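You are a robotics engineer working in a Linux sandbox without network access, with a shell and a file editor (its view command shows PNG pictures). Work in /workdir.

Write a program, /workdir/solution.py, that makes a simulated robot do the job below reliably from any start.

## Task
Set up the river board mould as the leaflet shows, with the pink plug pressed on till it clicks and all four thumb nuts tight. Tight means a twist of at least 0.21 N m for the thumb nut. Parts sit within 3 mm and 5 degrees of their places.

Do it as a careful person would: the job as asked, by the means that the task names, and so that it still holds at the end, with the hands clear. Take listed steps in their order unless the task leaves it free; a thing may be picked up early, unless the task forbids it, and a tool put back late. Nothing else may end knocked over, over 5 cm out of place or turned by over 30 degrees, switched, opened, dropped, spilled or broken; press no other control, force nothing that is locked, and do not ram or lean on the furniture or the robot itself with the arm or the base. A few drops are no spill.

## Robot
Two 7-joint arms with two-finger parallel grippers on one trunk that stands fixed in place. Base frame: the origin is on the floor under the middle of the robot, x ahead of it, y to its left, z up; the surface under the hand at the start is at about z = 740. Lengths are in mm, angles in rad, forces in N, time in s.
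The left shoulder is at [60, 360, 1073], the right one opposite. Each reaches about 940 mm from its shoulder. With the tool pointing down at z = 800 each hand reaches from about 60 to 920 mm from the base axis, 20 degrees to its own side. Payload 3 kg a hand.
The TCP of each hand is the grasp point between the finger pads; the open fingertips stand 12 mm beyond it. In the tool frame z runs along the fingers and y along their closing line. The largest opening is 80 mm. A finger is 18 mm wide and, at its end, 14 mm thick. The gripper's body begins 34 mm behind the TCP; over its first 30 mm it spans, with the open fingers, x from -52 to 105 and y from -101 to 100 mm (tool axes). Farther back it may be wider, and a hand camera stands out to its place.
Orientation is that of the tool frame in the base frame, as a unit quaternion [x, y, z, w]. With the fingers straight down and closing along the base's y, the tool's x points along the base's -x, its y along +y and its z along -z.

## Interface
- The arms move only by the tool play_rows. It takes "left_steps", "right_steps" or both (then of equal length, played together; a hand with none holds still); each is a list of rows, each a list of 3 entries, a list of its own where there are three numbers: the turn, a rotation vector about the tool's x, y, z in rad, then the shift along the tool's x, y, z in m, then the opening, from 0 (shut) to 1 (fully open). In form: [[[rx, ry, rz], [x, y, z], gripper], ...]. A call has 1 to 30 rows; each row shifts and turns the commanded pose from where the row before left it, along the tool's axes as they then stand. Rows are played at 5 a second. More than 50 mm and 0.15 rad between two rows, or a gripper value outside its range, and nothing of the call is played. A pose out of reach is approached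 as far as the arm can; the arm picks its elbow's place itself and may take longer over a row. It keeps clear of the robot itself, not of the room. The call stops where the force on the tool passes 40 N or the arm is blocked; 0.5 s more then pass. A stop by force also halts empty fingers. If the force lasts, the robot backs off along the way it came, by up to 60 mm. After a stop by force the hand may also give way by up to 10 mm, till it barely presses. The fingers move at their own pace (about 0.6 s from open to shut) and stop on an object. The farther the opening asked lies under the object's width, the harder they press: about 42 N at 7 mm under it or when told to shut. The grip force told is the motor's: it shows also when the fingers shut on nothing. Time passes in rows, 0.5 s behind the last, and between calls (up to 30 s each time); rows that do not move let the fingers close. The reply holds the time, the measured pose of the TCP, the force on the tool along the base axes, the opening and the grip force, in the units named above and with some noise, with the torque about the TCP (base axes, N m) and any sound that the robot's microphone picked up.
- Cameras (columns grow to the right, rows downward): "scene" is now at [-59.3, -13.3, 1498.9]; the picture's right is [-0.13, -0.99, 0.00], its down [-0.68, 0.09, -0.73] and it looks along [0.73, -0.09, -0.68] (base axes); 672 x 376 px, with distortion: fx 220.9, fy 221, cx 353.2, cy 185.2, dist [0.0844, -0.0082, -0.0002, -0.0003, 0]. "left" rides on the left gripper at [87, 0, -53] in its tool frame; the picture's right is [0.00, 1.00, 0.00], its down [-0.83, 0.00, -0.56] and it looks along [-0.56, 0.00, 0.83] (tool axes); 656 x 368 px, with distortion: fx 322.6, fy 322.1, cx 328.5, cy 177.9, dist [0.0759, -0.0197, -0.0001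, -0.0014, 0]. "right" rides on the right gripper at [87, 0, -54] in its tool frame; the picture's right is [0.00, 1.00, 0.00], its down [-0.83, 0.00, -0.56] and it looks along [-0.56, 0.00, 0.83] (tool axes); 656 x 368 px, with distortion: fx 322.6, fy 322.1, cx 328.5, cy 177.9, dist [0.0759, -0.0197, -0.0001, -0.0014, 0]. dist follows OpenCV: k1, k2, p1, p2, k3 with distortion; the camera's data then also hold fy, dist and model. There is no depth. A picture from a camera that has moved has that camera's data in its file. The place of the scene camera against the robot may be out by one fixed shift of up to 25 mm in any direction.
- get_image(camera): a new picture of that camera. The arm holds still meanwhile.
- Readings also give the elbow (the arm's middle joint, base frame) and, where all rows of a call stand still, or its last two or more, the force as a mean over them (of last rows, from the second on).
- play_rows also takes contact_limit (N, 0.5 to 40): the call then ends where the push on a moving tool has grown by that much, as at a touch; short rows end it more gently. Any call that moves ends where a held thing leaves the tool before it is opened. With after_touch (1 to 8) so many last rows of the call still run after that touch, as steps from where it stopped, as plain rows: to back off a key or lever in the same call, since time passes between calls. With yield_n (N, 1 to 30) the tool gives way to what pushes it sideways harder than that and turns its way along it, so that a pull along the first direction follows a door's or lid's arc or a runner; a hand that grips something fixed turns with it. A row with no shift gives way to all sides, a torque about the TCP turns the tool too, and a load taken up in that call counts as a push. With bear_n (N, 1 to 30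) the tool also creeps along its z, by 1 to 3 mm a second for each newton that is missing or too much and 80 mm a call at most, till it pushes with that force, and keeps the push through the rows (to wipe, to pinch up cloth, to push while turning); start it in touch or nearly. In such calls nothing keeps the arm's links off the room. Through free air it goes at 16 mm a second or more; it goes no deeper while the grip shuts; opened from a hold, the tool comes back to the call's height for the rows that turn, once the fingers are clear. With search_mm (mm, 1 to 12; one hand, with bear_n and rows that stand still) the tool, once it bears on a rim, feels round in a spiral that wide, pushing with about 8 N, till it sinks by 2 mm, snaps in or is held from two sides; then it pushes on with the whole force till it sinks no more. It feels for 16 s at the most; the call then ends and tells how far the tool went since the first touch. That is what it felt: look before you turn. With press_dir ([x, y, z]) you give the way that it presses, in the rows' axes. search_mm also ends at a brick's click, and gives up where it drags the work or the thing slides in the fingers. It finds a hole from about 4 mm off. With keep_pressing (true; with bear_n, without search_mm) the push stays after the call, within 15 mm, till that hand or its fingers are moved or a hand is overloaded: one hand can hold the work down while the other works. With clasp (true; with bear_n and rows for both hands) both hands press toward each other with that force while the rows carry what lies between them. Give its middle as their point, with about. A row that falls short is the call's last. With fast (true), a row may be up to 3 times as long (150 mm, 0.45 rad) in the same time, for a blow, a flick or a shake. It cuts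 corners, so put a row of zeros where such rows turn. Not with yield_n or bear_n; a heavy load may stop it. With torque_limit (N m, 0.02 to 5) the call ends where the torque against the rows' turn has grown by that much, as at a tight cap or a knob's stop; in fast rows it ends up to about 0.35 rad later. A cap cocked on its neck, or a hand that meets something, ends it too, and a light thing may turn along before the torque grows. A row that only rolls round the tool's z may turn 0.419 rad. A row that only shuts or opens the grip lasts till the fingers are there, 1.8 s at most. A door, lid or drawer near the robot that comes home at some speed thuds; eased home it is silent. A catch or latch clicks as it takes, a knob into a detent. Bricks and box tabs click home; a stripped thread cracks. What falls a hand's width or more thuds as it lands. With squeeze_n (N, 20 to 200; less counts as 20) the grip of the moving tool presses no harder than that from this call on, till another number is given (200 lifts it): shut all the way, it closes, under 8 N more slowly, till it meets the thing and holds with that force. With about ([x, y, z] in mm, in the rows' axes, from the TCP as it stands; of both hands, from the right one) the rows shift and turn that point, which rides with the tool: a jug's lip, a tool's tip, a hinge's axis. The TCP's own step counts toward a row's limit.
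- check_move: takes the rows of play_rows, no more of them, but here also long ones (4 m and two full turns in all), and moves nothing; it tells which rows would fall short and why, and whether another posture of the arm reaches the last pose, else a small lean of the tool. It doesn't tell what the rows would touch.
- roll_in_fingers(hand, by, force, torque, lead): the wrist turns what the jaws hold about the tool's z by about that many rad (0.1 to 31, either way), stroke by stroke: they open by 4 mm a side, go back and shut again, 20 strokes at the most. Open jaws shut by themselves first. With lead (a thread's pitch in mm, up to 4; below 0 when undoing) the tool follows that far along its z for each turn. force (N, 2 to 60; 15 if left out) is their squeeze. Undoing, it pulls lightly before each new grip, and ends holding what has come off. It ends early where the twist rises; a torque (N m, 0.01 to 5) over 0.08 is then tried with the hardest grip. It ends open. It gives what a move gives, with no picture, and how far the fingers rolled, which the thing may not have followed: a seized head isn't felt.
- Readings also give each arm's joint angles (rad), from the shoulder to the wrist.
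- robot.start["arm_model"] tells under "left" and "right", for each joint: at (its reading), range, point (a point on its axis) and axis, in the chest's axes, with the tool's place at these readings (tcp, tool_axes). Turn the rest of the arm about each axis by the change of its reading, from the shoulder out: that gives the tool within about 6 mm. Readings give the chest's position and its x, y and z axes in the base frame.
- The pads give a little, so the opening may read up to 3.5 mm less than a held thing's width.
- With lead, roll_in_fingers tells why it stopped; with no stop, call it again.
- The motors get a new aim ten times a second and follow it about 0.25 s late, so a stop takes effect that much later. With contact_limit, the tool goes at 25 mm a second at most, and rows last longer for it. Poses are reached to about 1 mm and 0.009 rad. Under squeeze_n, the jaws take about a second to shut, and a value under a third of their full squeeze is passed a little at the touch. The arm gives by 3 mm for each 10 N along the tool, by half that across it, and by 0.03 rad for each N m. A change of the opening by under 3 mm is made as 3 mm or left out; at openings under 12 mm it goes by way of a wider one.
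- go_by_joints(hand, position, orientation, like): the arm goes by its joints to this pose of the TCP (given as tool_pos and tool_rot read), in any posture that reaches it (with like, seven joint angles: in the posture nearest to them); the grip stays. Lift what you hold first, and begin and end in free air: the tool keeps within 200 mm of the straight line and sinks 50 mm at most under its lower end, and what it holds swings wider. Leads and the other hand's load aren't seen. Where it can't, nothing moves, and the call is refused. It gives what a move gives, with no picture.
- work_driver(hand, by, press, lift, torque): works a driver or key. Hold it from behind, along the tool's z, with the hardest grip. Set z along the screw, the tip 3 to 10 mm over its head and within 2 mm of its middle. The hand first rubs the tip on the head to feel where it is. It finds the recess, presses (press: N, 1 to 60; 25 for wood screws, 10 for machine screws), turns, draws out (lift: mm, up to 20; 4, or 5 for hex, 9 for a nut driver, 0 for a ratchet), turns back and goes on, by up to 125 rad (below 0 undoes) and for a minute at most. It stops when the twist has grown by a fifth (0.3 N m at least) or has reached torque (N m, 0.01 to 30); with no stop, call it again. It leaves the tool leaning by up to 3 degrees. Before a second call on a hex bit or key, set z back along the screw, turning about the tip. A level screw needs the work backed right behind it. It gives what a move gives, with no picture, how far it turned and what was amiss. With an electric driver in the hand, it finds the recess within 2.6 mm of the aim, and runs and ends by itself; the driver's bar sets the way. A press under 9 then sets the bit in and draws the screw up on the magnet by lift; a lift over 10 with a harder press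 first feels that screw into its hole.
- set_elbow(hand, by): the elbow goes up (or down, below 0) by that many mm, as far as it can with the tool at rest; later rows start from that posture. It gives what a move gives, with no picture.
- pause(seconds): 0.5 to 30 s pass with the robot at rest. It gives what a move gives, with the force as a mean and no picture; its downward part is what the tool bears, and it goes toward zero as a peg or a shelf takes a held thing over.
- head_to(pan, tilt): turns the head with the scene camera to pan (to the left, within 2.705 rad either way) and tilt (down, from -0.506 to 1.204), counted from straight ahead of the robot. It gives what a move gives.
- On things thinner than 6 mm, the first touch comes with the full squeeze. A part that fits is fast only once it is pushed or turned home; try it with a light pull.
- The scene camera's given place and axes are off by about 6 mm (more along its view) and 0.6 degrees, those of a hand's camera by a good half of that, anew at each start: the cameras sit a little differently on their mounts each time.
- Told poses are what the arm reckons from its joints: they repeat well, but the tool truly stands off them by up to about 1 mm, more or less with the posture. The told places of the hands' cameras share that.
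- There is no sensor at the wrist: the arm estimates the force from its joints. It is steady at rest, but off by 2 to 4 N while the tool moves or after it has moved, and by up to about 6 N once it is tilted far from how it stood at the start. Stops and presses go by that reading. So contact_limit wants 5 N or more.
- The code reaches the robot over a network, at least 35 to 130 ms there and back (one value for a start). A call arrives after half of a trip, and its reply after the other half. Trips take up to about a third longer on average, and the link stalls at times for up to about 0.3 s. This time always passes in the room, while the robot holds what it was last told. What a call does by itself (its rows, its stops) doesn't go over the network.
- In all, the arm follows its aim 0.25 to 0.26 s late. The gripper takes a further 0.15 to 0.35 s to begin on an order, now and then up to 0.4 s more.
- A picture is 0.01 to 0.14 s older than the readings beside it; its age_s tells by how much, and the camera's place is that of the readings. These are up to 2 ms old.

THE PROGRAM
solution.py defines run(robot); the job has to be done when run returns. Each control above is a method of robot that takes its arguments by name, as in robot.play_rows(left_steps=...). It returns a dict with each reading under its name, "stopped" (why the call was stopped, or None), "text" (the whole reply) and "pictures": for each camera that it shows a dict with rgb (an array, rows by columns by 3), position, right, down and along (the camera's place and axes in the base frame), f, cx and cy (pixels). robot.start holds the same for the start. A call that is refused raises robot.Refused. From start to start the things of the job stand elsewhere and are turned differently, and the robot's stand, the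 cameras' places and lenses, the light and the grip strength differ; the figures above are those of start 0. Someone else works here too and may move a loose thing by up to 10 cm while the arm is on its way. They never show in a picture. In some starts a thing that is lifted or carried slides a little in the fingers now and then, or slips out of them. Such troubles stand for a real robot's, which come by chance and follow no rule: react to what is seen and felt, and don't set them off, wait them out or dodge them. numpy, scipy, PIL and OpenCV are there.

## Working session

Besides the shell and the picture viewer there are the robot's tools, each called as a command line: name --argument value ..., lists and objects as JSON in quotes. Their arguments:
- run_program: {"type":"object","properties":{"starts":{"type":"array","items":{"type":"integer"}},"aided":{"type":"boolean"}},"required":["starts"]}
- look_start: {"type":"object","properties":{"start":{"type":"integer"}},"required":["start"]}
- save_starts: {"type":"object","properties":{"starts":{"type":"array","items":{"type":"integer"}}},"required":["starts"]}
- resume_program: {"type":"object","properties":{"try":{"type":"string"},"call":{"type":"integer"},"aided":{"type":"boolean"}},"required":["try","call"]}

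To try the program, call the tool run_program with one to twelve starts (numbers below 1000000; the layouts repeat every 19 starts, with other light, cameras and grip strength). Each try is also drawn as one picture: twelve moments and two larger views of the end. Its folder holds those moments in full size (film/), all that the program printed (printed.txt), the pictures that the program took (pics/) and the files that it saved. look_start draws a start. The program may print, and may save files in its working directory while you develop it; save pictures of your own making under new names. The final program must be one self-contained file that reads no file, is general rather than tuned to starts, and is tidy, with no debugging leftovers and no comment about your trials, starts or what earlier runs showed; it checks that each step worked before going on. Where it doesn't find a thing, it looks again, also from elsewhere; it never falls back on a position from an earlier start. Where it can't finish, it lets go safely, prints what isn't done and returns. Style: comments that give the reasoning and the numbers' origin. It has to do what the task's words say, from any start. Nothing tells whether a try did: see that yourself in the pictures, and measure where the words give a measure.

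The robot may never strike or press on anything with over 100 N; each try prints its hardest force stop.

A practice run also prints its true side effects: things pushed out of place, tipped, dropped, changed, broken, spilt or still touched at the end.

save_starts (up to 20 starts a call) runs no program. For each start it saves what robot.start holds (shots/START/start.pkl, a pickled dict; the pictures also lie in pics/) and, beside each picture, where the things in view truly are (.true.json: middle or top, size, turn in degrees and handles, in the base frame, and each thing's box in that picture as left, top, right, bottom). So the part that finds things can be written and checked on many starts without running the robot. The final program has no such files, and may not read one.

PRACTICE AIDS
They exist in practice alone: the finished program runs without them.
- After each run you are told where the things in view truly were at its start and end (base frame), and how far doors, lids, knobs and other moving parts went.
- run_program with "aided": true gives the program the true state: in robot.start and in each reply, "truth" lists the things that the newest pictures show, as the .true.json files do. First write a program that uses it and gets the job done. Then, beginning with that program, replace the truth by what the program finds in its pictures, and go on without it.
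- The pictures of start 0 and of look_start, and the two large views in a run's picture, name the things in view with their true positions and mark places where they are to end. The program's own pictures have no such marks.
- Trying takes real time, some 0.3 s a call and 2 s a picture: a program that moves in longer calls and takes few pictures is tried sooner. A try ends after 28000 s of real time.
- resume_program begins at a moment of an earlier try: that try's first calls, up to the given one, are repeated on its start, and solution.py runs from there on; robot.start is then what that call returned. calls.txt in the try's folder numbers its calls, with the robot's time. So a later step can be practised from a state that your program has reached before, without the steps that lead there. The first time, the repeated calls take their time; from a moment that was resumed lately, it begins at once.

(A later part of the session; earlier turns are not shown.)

```bash
cd /workdir; ls runs | tail -8; ls runs/012_start1 runs/012_start1/film; grep "^#" runs/012_start1/log.txt | cut -c1-170 | head -150
```

```text
009_start0
010_start0
011_start1
011_start15
011_start4
012_start0
012_start1
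012_start15
runs/012_start1:
calls.txt
film
film.png
log.txt
pics
printed.txt
rec.pkl
solution.py

runs/012_start1/film:
00_0s.png
01_44s.png
02_99s.png
03_149s.png
04_228s.png
05_323s.png
06_400s.png
07_548s.png
08_846s.png
09_1205s.png
10_1338s.png
11_1569s.png
# stock 151s [ 710.61 -175.98  751.96    0.     -0.     -3.87] {} [ 1.69 -0.32  3.49 -0.45  0.42  0.11] [-2.02  5.04  6.82  0.18  0.34  0.33]
#    long[45,186,0,180] long[45,-186,0,0] mapl[20,-250,0,0] waln[20,249,0,0] clam[90,370,9,0] clam[90,-371,8,0] end [115,315,0,0] end [115,-316,0,0] pres[-35,-316,0,0] pr
# ==== plug [130. -70.] -> [  0. -90.] right [-0.19  0.   31.95] [11.13  0.   -5.  ] 150.62
# held [-0.68 -0.05 -0.09  0.01  0.07  0.  ]
# held [-0.69 -0.05 -0.1  -0.    0.07  0.  ]
# held [-0.65 -0.05 -0.06  0.01  0.08  0.  ]
# lowered rise 10.0 [ 0.32 -0.05  1.21  0.07  0.02  0.21]
# pressed [ 1.52  0.05 -0.19  0.08 -0.1   0.21]
# checked [ 0.12 -0.22 -0.1  -0.   -0.01  0.  ]
# ==== walnut slab [ 20. 249.] -> [-34.8   0. ] right [-1.74 -0.92 18.28] [86.22 -0.   20.  ] 179.77
# TROUBLE take the walnut slab is not where it was
# stock 24s [ 711.02 -176.28  751.96    0.      0.     -3.86] {} [ 1.69 -0.32  3.49 -0.45  0.42  0.11] [-2.02  5.04  6.82  0.18  0.34  0.33]
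#    long[45,186,1,-180] long[45,-186,0,0] mapl[20,-249,0,0] clam[90,370,9,0] clam[90,-370,9,0] end [115,315,1,0] end [115,-315,0,0] pres[-35,-315,0,0] pres[-35,315,0,0] 
# ==== walnut slab [ 76. 263.] -> [-34.8   0. ] left [-20.48  -3.39  18.95] [-93.86  -0.    -5.  ] 208.93
# held [ 0.47 -0.17  0.17  0.01  0.17  0.32]
# held [ 0.48 -0.21  0.21  0.03  0.17  0.39]
# held [ 0.47 -0.22  0.2   0.03  0.2   0.43]
# lowered rise 0.0 [ 0.04 -0.6   1.45 -0.08 -0.22  0.18]
# checked [ 1.5   0.48  0.26  0.   -0.03 -0.01]
# ==== maple slab [  20. -250.] -> [34.  0.] right [ 0.  3. 19.] [86.16  0.   -0.  ] 238.01
# held [ 0.59 -0.15 -0.64 -0.04 -0.14  0.05]
# held [ 0.55 -0.16 -0.61 -0.06 -0.14 -0.02]
# held [ 0.5  -0.17 -0.61 -0.1  -0.14 -0.03]
# lowered rise 0.0 [ 0.44  0.52  0.36  0.14 -0.07 -0.07]
# checked [-1.1   0.23  0.11  0.    0.02 -0.21]
# ==== long wall [  44. -186.] -> [67.  0.] right [ 0.  0. 35.] [86.27  0.   -0.  ] 262.08
# held [ 0.25 -0.09  0.27 -0.01  0.2  -0.02]
# held [ 0.1  -0.08  0.37  0.01  0.18 -0.04]
# held [ 0.04 -0.09  0.41  0.02  0.19 -0.04]
# lowered rise 61.0 [ 0.28  0.54  0.83 -0.03 -0.01  0.19]
# checked [ 1.03 -0.45  0.06  0.    0.01  0.14]
# ==== long wall [ 45. 186.] -> [-67.   0.] right [20.48 -0.   34.95] [86.18 -0.   -5.  ] 286.66
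# held [-0.16  0.04 -0.13 -0.    0.16  0.17]
# held [-0.25 -0.   -0.09 -0.    0.11  0.23]
# held [-0.27 -0.01 -0.06 -0.02  0.11  0.23]
# lowered rise 61.0 [ 0.65 -0.11 36.58  0.08 -0.12 -0.3 ]
# checked [-0.11 -2.76  0.01  0.01 -0.   -0.13]
# ==== end wall [ 114. -315.] -> [   0. -116.] right [-20.   0.  35.] [-3.73  0.    0.  ] 312.02
# held [-0.66 -0.04 -0.51 -0.   -0.24 -0.07]
# held [-0.66 -0.02 -0.51 -0.05 -0.25 -0.05]
# held [-0.67 -0.01 -0.51 -0.11 -0.26 -0.03]
# lowered rise 36.0 [ 0.06 -0.19  0.75 -0.13 -0.03 -0.07]
# checked [-0.48  0.19  0.03 -0.   -0.01  0.03]
# ==== end wall [116. 315.] -> [  0. 116.] left [-6.36  0.   34.59] [ -3.69  -0.   -15.  ] 332.2
# held [-0.5  -0.06 -0.2  -0.1  -0.04 -0.03]
# held [-0.55 -0.07 -0.22 -0.17 -0.04 -0.01]
# held [-0.6  -0.06 -0.26 -0.23 -0.02  0.01]
# lowered rise 36.0 [-0.21 -0.26 35.06  0.14  0.49  0.09]
# held [-0.63 -0.04 -0.3  -0.27 -0.01  0.07]
# held [-0.65 -0.04 -0.34 -0.29  0.    0.09]
# lowered rise 36.0 [ 0.75 -0.14 20.25 -0.02  0.52 -0.02]
# checked [ 1.37 -1.43  0.09  0.   -0.01  1.43]
# ==== press block [ -34. -316.] -> [ 0. 55.] right [ 0.  0. 16.] [-3.87  0.    0.  ] 364.19
# held [ 0.31 -0.02  0.99 -0.01  0.1   0.1 ]
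# held [ 0.19 -0.02  1.   -0.04  0.09  0.11]
# held [ 0.16 -0.03  1.07 -0.04  0.06  0.16]
# lowered rise 16.0 [ 0.57  0.74  0.18 -0.19 -0.05 -0.05]
# checked [ 0.6   0.64  0.08 -0.   -0.01 -0.08]
# ==== press block [-34. 316.] -> [  0. -55.] right [-31.03   0.    15.82] [ -3.72   0.   -10.  ] 383.91
# held [-0.16 -0.08 -1.42 -0.03 -0.2   0.1 ]
# held [-0.18 -0.09 -1.48 -0.05 -0.18  0.1 ]
# held [-0.19 -0.09 -1.49 -0.06 -0.18  0.1 ]
# lowered rise 16.0 [-0.53 -0.27  0.33  0.14 -0.17  0.23]
# checked [-0.56  0.22  0.08 -0.   -0.04  0.28]
# ==== clamp bar [  89. -371.] -> [  0. -55.] right [20.  0. 14.] [-3.63  0.    0.  ] 404.7
# held [ 0.2  -0.05 -0.33  0.    0.25  0.09]
# held [ 0.2  -0.06 -0.29  0.    0.22  0.08]
# held [ 0.2  -0.06 -0.31  0.    0.22  0.09]
# lowered rise 24.9 [ 1.41  0.28  0.35  0.11 -0.24  0.1 ]
# checked [ 1.27  0.55  0.09 -0.   -0.01  0.07]
# ==== clamp bar [ 92. 370.] -> [ 0. 55.] left [-2.03  0.   13.59] [ -3.66   0.   -15.  ] 426.92
# held [ 0.94  0.14  1.32  0.01  0.2  -0.07]
# held [ 0.64  0.11  1.3   0.05  0.2  -0.04]
# held [ 0.63  0.08  1.27  0.09  0.19 -0.02]
# lowered rise 22.57 [-0.88  0.48 -1.67 -0.03  0.02 -0.15]
# checked [ 0.42  0.75  0.2   0.   -0.    0.4 ]
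# ==== washer [  54. -429.] -> [67. 55.] right [0. 0. 9.] [11.29  0.    0.  ] 450.58
# held [ 0.6  -0.08  0.59  0.02 -0.08 -0.  ]
# held [ 0.67 -0.05  0.69  0.03 -0.08 -0.  ]
# held [ 0.69  0.05  0.72  0.02 -0.08 -0.  ]
# lowered rise 9.9 [ 0.57  0.11  0.02 -0.02  0.15 -0.22]
# checked [ 0.49  0.29  0.05  0.   -0.    0.  ]
# ==== washer [ 56. 429.] -> [-67.  55.] left [0. 0. 9.] [-33.76  -0.     0.  ] 478.15
# held [-0.35  0.1  -0.24 -0.01 -0.1   0.  ]
# held [-0.35  0.13 -0.25 -0.04 -0.11  0.  ]
# held [-0.34  0.08 -0.28 -0.04 -0.12  0.  ]
# lowered rise 9.9 [ 0.15  0.39  0.52 -0.19  0.16  0.06]
# checked [ 0.94 -0.59  0.05  0.   -0.    0.  ]
# ==== washer [ 120. -429.] -> [ 67. -55.] right [-0.65  0.    8.95] [11.19 -0.   -5.  ] 504.21
# held [ 0.21 -0.03 -1.45  0.01 -0.12 -0.  ]
# held [ 0.15 -0.04 -1.53  0.01 -0.11 -0.  ]
# held [ 0.14 -0.06 -1.53  0.01 -0.09 -0.  ]
# lowered rise 9.12 [ 0.11  0.51  0.12 -0.04  0.06  0.14]
# checked [ 0.7   0.59  0.05  0.   -0.   -0.  ]
# ==== washer [122. 428.] -> [-67. -55.] left [-1.9   0.    8.59] [-48.7   0.  -15. ] 530.6
# held [ 0.93 -0.06 -0.72 -0.03 -0.18  0.  ]
# held [ 0.91 -0.08 -0.75 -0.06 -0.18  0.  ]
# held [ 0.89 -0.06 -0.78 -0.11 -0.18  0.  ]
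# lowered rise 7.57 [ 0.6   0.13  0.35  0.12 -0.05  0.01]
# checked [ 1.32 -0.76  0.08  0.   -0.    0.  ]
# ==== thumb nut [ -39. -373.] -> [ 67. -55.] right [ 0.  0. 16.] [11.35  0.    0.  ] 551.45
# held [-1.39  0.07 -0.59  0.02  0.75 -0.  ]
# held [-1.4   0.04 -0.61  0.03  0.76  0.  ]
# held [-1.4   0.04 -0.59  0.05  0.76  0.  ]
# lowered rise 12.0 [ 0.9  -0.03  5.95 -0.03  0.18  0.11]
# checked [ 0.4  -0.05 -0.04 -0.    0.    0.  ]
# ==== thumb nut [ -15. -431.] -> [-67. -55.] right [ 0.  0. 16.] [11.1  0.   0. ] 781.88
# held [0.93 0.09 0.32 0.01 0.03 0.  ]
# held [0.76 0.01 0.1  0.01 0.05 0.  ]
# held [ 0.68 -0.    0.03  0.02  0.07  0.  ]
# lowered rise 12.0 [ 0.43 -0.28  6.41  0.21 -0.03 -0.51]
# checked [ 0.57  0.45 -0.02 -0.    0.   -0.  ]
# ==== thumb nut [-38. 373.] -> [-67.  55.] left [ 0.  0. 16.] [-33.9  -0.    0. ] 1001.59
# held [-1.24  0.06  0.01 -0.01  1.14  0.  ]
# held [-1.24  0.07  0.02 -0.03  1.14 -0.  ]
# held [-1.24  0.09  0.03 -0.04  1.14 -0.  ]
# lowered rise 12.0 [ 1.43 -0.8   6.14 -0.32  0.03 -0.04]
# checked [-0.9   0.08 -0.   -0.   -0.    0.  ]
# ==== STAGE thumb nut
# held [-3.2   0.09  0.33 -0.02  0.87  0.  ]
# staged [ 10. 180.  -0.   0.  -0. -90.] 17.46
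# ==== thumb nut [ 10. 180.] -> [67. 55.] right [ 0.  0. 16.] [11.02  0.    0.  ] 1227.61
# TROUBLE take the thumb nut is not where it was
# stock 14s [ 709.22 -176.51  751.96   -0.      0.     -3.68] {} [ 1.69 -0.32  3.49 -0.45  0.42  0.11] [-2.02  5.04  6.82  0.18  0.34  0.33]
#    thum[11,182,1,-90] stic[55,-428,0,-180] stic[120,-429,0,-180] stic[123,429,0,-180] stic[58,429,0,-180] fenc[210,0,0,0]
# ==== thumb nut [ 11. 182.] -> [67. 55.] right [ 0.  0. 16.] [11.32 -0.    0.  ] 1247.07
# TROUBLE take the thumb nut is not where it was
# stock 16s [ 709.62 -176.6   751.96    0.     -0.     -3.83] {} [ 1.69 -0.32  3.49 -0.45  0.42  0.11] [-2.02  5.04  6.82  0.18  0.34  0.33]
#    thum[11,182,0,-90] stic[56,-428,0,-180] stic[121,-428,0,-180] stic[121,429,0,-180] stic[56,429,0,-180] fenc[210,0,0,0]
# ==== thumb nut [ 11. 182.] -> [67. 55.] right [ 0.  0. 16.] [11.17  0.    0.  ] 1269.43
# held [ 0.03 -0.22  1.32 -0.01  0.16 -0.  ]
# held [-0.09 -0.18  1.17 -0.01  0.18 -0.  ]
# held [-0.13 -0.15  1.15 -0.01  0.19 -0.  ]
# lowered rise 12.0 [ 0.67  0.43  6.49 -0.2  -0.4  -0.26]
# checked [ 0.12  0.55 -0.01 -0.    0.    0.  ]
# END 1468.85
```

View /workdir/start0/pics/000_scene.png

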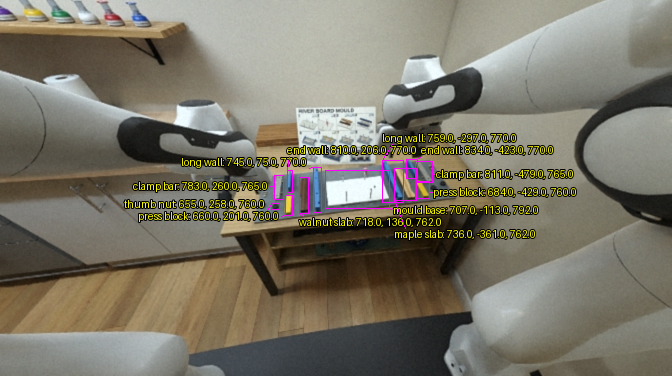

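```bash
cd /workdir; ls -l --time-style=full-iso runs/012_start1 runs/011_start1 | cut -c24-; grep -n "fit .* take" runs/012_start*/log.txt | awk '{print $6,$7,$9,$10,$11,$12,$13}' | awk '{printf "%s; ", $0} END {print ""}' | cut -c1-3000; grep -n "roll" runs/012_start1/log.txt | head -4 | cut -c1-700; grep -n -B12 "TROUBLE take the thumb" runs/012_start1/log.txt | cut -c1-200 | head -40
```

```text
t    3944 1970-01-01 00:00:00.000000000 +0000 calls.txt
t    4096 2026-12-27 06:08:55.129076200 +0000 film
t 1368879 1970-01-01 00:00:00.000000000 +0000 film.png
t   27135 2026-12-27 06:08:45.013076654 +0000 log.txt
t    4096 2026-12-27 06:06:30.437082698 +0000 pics
t       0 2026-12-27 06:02:31.755248767 +0000 printed.txt
t  257783 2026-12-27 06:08:45.025076653 +0000 rec.pkl
t   52412 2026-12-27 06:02:31.409648234 +0000 solution.py



t   11525 1970-01-01 00:00:00.000000000 +0000 calls.txt
t    4096 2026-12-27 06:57:56.880944089 +0000 film
t 1395652 1970-01-01 00:00:00.000000000 +0000 film.png
t   75320 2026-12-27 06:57:21.026858341 +0000 log.txt
t   12288 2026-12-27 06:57:19.205864789 +0000 pics
t     170 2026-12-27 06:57:19.688945759 +0000 printed.txt
t  715166 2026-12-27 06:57:21.044945698 +0000 rec.pkl
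t   69044 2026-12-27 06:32:51.124228193 +0000 solution.py
1 sup n 65 [-0.81 -0.11 -0.08; 1 sup n 65 [ 0.71 0.14; slab 1 0.97 n 118 [ 0.61; slab 1 0.91 n 106 [-0.64 0.12; slab 1 0.96 n 129 [-0.36 -0.04; slab 1 1.00 n 107 [ 0.63; wall 1 1.00 n 187 [-0.29 -0.01; wall 1 1.00 n 133 [ 0.11; wall 1 1.00 n 186 [-0.61 0.13; wall 1 1.00 n 135 [ 0.48; wall 1 0.99 n 118 [-0.25 -0.27; wall 1 0.99 n 118 [ 0.17; wall 1 0.99 n 118 [-0.34 0.22; wall 1 0.99 n 109 [-0.07 -0.01; block 1 1.00 n 96 [ 0.27; block 1 0.96 n 96 [ 0.; block 1 1.00 n 74 [ 0.25; block 1 1.00 n 96 [-0.2 -0.22; block 1 1.00 n 76 [-0.49 -0.54; block 1 1.00 n 96 [0.59 0.01; bar 1 1.00 n 131 [-0.53 -0.03; bar 1 0.91 n 146 [-0.06 0.06; bar 1 1.00 n 131 [ 0.23; bar 1 0.99 n 146 [-0.29 -0.54; bar 1 0.10 n 172 [ 3.51; 1 sup n 65 [ 0.11 -0.48; 1 sup n 65 [ 0.47 -0.02; slab 1 0.86 n 151 [ 0.4; slab 1 0.06 n 84 [-0.18 3.32; slab 1 0.98 n 122 [-0.81 0.39; slab 1 0.87 n 109 [-0.47 -0.17; slab 1 0.97 n 131 [-0.03 0.21; slab 1 1.00 n 103 [ 0.27; wall 1 1.00 n 186 [ 0.08; wall 1 1.00 n 132 [-0.05 -0.01; wall 1 1.00 n 193 [ 0.26; wall 1 1.00 n 142 [-0.2 0.22; wall 1 0.99 n 118 [-0.64 -0.44; wall 1 0.99 n 107 [-0.43 0.29; wall 1 1.00 n 76 [-0.73 -0.11; wall 1 0.96 n 114 [-0.03 0.26; block 1 1.00 n 96 [-0.25 0.23; block 1 0.99 n 96 [-0.34 -0.02; block 1 1.00 n 96 [-0.09 -0.09; block 1 0.99 n 96 [ 0.19; bar 1 1.00 n 108 [-0.37 0.42; bar 1 1.00 n 116 [ 0.09; bar 1 0.93 n 100 [-1.52 0.02; bar 1 0.96 n 133 [ 0.69; 1 sup n 40 [-0.55 0.41 0.03; 1 sup n 59 [-0.26 -0.29 0.08; 1 sup n 39 [-0.1 -0.1 0.02; 1 sup n 55 [-0.35 0.12 0.25; 1 sup n 38 [-1.05 0.22 0.01; 1 sup n 59 [ 0.03 0.25; 1 sup n 43 [-0.84 0.01 0.12; 1 sup n 59 [-0.17 0.14 0.45; nut 1 0.86 n 85 [-0.64 0.13; nut 1 0.80 n 93 [ 0.35; nut 1 0.84 n 85 [-0.22 -0.06; nut 1 0.74 n 93 [ 0.2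; nut 1 0.99 n 83 [-0.14 -0.31; nut 1 0.87 n 91 [-0.01 0.31; nut 1 0.92 n 85 [-0.44 -0.11; nut 1 0.77 n 93 [-0.03 -0.12; nut 1 0.93 n 85 [-1.97 0.99; nut 1 0.50 n 92 [-0.03 -0.39; nut 1 0.91 n 85 [ 0.14; nut 1 0.63 n 90 [-0.39 0.13; nut 1 0.93 n 85 [ 0.42; nut 1 0.71 n 90 [-0.07 0.07; 1 sup n 64 [-1.19 -0.18 -0.09; 1 sup n 65 [ 0.9 0.17; slab 1 0.99 n 92 [-1.73 -0.44; slab 1 0.81 n 134 [ 0.07; slab 1 1.00 n 94 [-2. -0.02; slab 1 0.87 n 131 [ 0.26; slab 1 0.98 n 92 [-1.33 0.07; slab 1 0.85 n 134 [ 0.04; slab 1 0.98 n 92 [-0.86 -0.07; slab 1 0.86 n 134 [-0.56 0.23; slab 1 0.98 n 94 [-2.31 -0.58; slab 1 0.89 n 133 [ 0.9; slab 1 0.97 n 92 [-1.57 -0.34; slab 1 0.89 n 134 [-0.16 0.22; 
686:383 roll {hand: right, by: 31, lead: 1.0, torque: 0.3} t 739.5 [ 773.6 -236.1  838.3] F [ 1.7  1.1 -0.5] gap 41.6 0.0  fingers rolled: 17.802 | strokes: 7
687:384 roll {hand: right, by: 31, lead: 1.0, torque: 0.3} t 803.2 [ 773.9 -235.9  836.1] F [ 1.2  1.  -0.3] gap 41.6 0.1  fingers rolled: 15.708 | strokes: 6
688:385 roll {hand: right, by: 31, lead: 1.0, torque: 0.3} t 839.1 [ 773.8 -236.1  835.6] F [ 0.6  0.1 -0.5] gap 41.6 0.1 the twist at the wrist rose to the torque asked for fingers rolled: 4.555 | strokes: 4 | stopped: the twist at the wrist rose to the torque asked for
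730:409 roll {hand: right, by: 31, lead: 1.0, torque: 0.3} t 938.0 [ 640.  -226.6  841.6] F [ 1.3  0.2 -0.2] gap 41.6 0.0  fingers rolled: 17.977 | strokes: 7
799-451 play {left: 9, contact_limit: 8} t 1257.6 [732.5   6.  768.3] F [ 0.6 -2.   2. ] gap 26.9 34.6  
800-452 play {left: 3} t 1259.2 [732.3   5.9 767.2] F [-0.3 -1.7  0.1] gap 33.2 0.1  
801-453 play {left: 10} t 1261.8 [731.8   5.6 888.1] F [ 2.  -4.4 -0.2] gap 33.2 0.0  
802-# staged [ 10. 180.  -0.   0.  -0. -90.] 17.46
803-# ==== thumb nut [ 10. 180.] -> [67. 55.] right [ 0.  0. 16.] [11.02  0.    0.  ] 1227.61
804-454 play {left: 16} t 1265.6 [ 438.1  449.2 1032.7] F [-0.2 -1.5  0.7] gap 33.2 0.0  
805-455 play {right: 16} t 1269.5 [730.4   3.1 885.6] F [ 1.7  0.4 -1.3] gap 37.8 0.1  
806-456 image right
807-  fit 228 take thumb nut 1 sup 0.93 n 85 [-1.97  0.99  0.05 -0.   -0.    0.  ] +- [0.32 0.12 0.56 0.05 0.05 0.  ] 0.0s
808-457 play {right: 5} t 1271.2 [731.5   4.7 794.5] F [0.8 0.9 0.9] gap 37.8 0.1  
809-458 image right
810-  fit 229 take thumb nut 1 sup 0.50 n 92 [-0.03 -0.39 -0.02  0.   -0.    0.  ] +- [0.6  0.13 0.47 0.05 0.05 0.  ] 0.0s
811:# TROUBLE take the thumb nut is not where it was
--
826-473 image left
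827-# stock 14s [ 709.22 -176.51  751.96   -0.      0.     -3.68] {} [ 1.69 -0.32  3.49 -0.45  0.42  0.11] [-2.02  5.04  6.82  0.18  0.34  0.33]
828-#    thum[11,182,1,-90] stic[55,-428,0,-180] stic[120,-429,0,-180] stic[123,429,0,-180] stic[58,429,0,-180] fenc[210,0,0,0]
829-# ==== thumb nut [ 11. 182.] -> [67. 55.] right [ 0.  0. 16.] [11.32 -0.    0.  ] 1247.07
830-474 play {left: 26} t 1311.1 [ 439.9  450.3 1032.6] F [ 1.7 -1.7  1.2] gap 80.1 0.0  
831-475 play {right: 16} t 1315.0 [732.1   4.4 889.8] F [ 1.7  1.5 -1.3] gap 37.1 0.0  
832-476 play {right: 3} t 1316.2 [732.3   4.  887. ] F [1.7 1.6 0.2] gap 37.1 0.0  
833-477 image right
834-  fit 230 take thumb nut 1 sup 0.91 n 85 [ 0.14  0.46  0.02 -0.   -0.    0.  ] +- [0.32 0.12 0.56 0.05 0.05 0.  ] 0.0s
835-478 play {right: 5} t 1317.9 [732.7   3.9 796.7] F [ 1.8  1.2 -1. ] gap 37.1 0.1  
836-479 image right
837-  fit 231 take thumb nut 1 sup 0.63 n 90 [-0.39  0.13 -0.1  -0.   -0.    0.  ] +- [0.53 0.09 0.47 0.05 0.05 0.  ] 0.0s
838:# TROUBLE take the thumb nut is not where it was
```

```bash
cd /workdir; cat dev/sh.py dev/z.py dev/off.py; grep -n -i "snap\|heard\|left the tool" runs/012_start*/log.txt | cut -c1-420
```

```text
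# usage: sh.py cols scale RUN:fit[:view] ...  whole pictures with the fitted group
import sys
exec(open('/workdir/dev/show.py').read().split("if __name__")[0])
ims=[]
for a in sys.argv[3:]:
    r,k,*n=a.split(':'); d,rec=openrun(r)
    f,g,vs,o=getfit(d,rec,int(k)); g=[t.moved(f['motion']) for t in g]
    im=draw(vs[int(n[0]) if n else -1],g+o,float(sys.argv[2]),g); cv2.putText(im,a+' '+f['by'],(3,14),0,.5,(255,255,0)); ims.append(im)
save(ims,int(sys.argv[1]))
# usage: z.py cols scale half RUN:fit ...  zoomed crops round the fitted thing (raw | overlay)
import sys
exec(open('/workdir/dev/show.py').read().split("if __name__")[0])
cols,sc,half=int(sys.argv[1]),float(sys.argv[2]),int(sys.argv[3]); ims=[]
for a in sys.argv[4:]:
    r,k=a.split(':'); d,rec=openrun(r)
    f,g,vs,o=getfit(d,rec,int(k)); g=[t.moved(f['motion']) for t in g]
    v=vs[-1]; c=v.project(carry(g[0].pose,[0,0,g[0].kind.size[2]/2]))
    c=np.clip(c,half,v.size-half).astype(int)
    im=draw(v,g+o,sc,g); x0,y0=((c-half)*sc).astype(int); n=int(2*half*sc)
    im=im[y0:y0+n,x0:x0+n].copy(); cv2.putText(im,a,(3,14),0,.5,(255,255,0)); ims.append(im)
save(ims,cols)
# offline harness
import glob,json,pickle,time,sys
from PIL import Image
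for f in sorted(glob.glob("/workdir/src/*.py")): exec(compile(open(f).read(),f,'exec'))
np.set_printoptions(precision=2,suppress=True,linewidth=200)
KIT=[(BASE,0,0,0,0),(PLUG,130,-70,0,0),(MAPLE,20,-249.3,0,0),(WALNUT,20,248.7,0,0)]
for s in(-1,1):
    KIT+=[(LONG_WALL,45,186*s,0,np.pi*(s>0)),(END_WALL,115,315*s,0,0),(BLOCK,-35,315*s,0,0),(BAR,90,370*s,8,0),(WASHER,55,428*s,8,0),(WASHER,120,428*s,8,0),(NUT,-38,372*s,0,0),(NUT,-15,431*s,0,0)]
def mkarms(s):
    class R: start=pickle.load(open(f'/workdir/shots/{s%19}/start.pkl','rb'))
    return {h:Arm(R,h) for h in('left','right')}
def truebase(s):
    t=[t for t in json.load(open(f'/workdir/shots/{s%19}/pics/000_scene.true.json'))['things']+json.load(open(f'/workdir/shots/{s%19}/pics/000_right.true.json'))['things'] if t['name']=='mould base'][0]
    return level(*t['centre'][:2],752,(t['yaw']+90)*DEG)
def loadrun(d,s):
    arms=mkarms(s); views=[]
    for f in sorted(glob.glob(d+'/pics/*.json')):
        h=f[:-5].split('_')[-1]
        if h=='scene' or '/000_' in f: continue
        p=json.load(open(f)); p['rgb']=np.array(Image.open(f[:-4]+'png').convert('RGB'))
        a=arms[h]; a.tool=pose(Rotation.from_matrix(np.array([p['right'],p['down'],p['along']]).T).as_matrix(),p['position'])@inverse(MOUNT)
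        views.append(View(a,p))
    return arms,views
def draw(v,things,sc=1.5,only=None):
    im=cv2.resize(np.clip(v.image,0,255).astype(np.uint8),None,fx=sc,fy=sc,interpolation=cv2.INTER_CUBIC)
    for t in (only or things):
        p=Profiles(v,t,things,3)
        if not p.count: continue
        p.nearest(1)
        for q,f in zip((v.project(p.points)+.5)*sc-.5,p.found): cv2.circle(im,tuple(np.rint(q*8).astype(int)),6,(0,255,0) if f else (255,0,0),-1,cv2.LINE_AA,3)
    return im
def save(ims,cols,name='/workdir/dev/v.png'):
    h=max(i.shape[0] for i in ims);w=max(i.shape[1] for i in ims)
    W=np.zeros((h*((len(ims)+cols-1)//cols),w*cols,3),np.uint8)
    for k,i in enumerate(ims): W[k//cols*h:k//cols*h+i.shape[0],k%cols*w:k%cols*w+i.shape[1]]=i
    Image.fromarray(W).save(name)
D6=lambda T:to_twist(T)/[1,1,1,DEG,DEG,DEG]
runs/012_start0/log.txt:57:40 play {right: 17, contact_limit: 28} t 112.7 [ 711.  -202.5  803.1] F [-7.6 -2.7 23.1] gap 17.1 42.1  heard: snap
runs/012_start0/log.txt:476:277 play {left: 13} t 521.0 [719.1  44.3 887. ] F [-0.9 -2.5 -1.7] gap 0.0 32.1 stopped in row 7 (left hand): the held thing left the tool; the commanded pose is now the measured one heard: thud
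runs/012_start1/log.txt:61:44 play {right: 17, contact_limit: 28} t 116.3 [ 705.3 -266.2  803.6] F [-3.8  0.1  2.9] gap 17.1 35.0 stopped in row 16 (right hand): TOUCH heard: snap
runs/012_start15/log.txt:57:40 play {right: 17, contact_limit: 28} t 111.7 [ 740.2 -237.4  803.3] F [-11.    1.   22.8] gap 17.2 31.2  heard: snap
```

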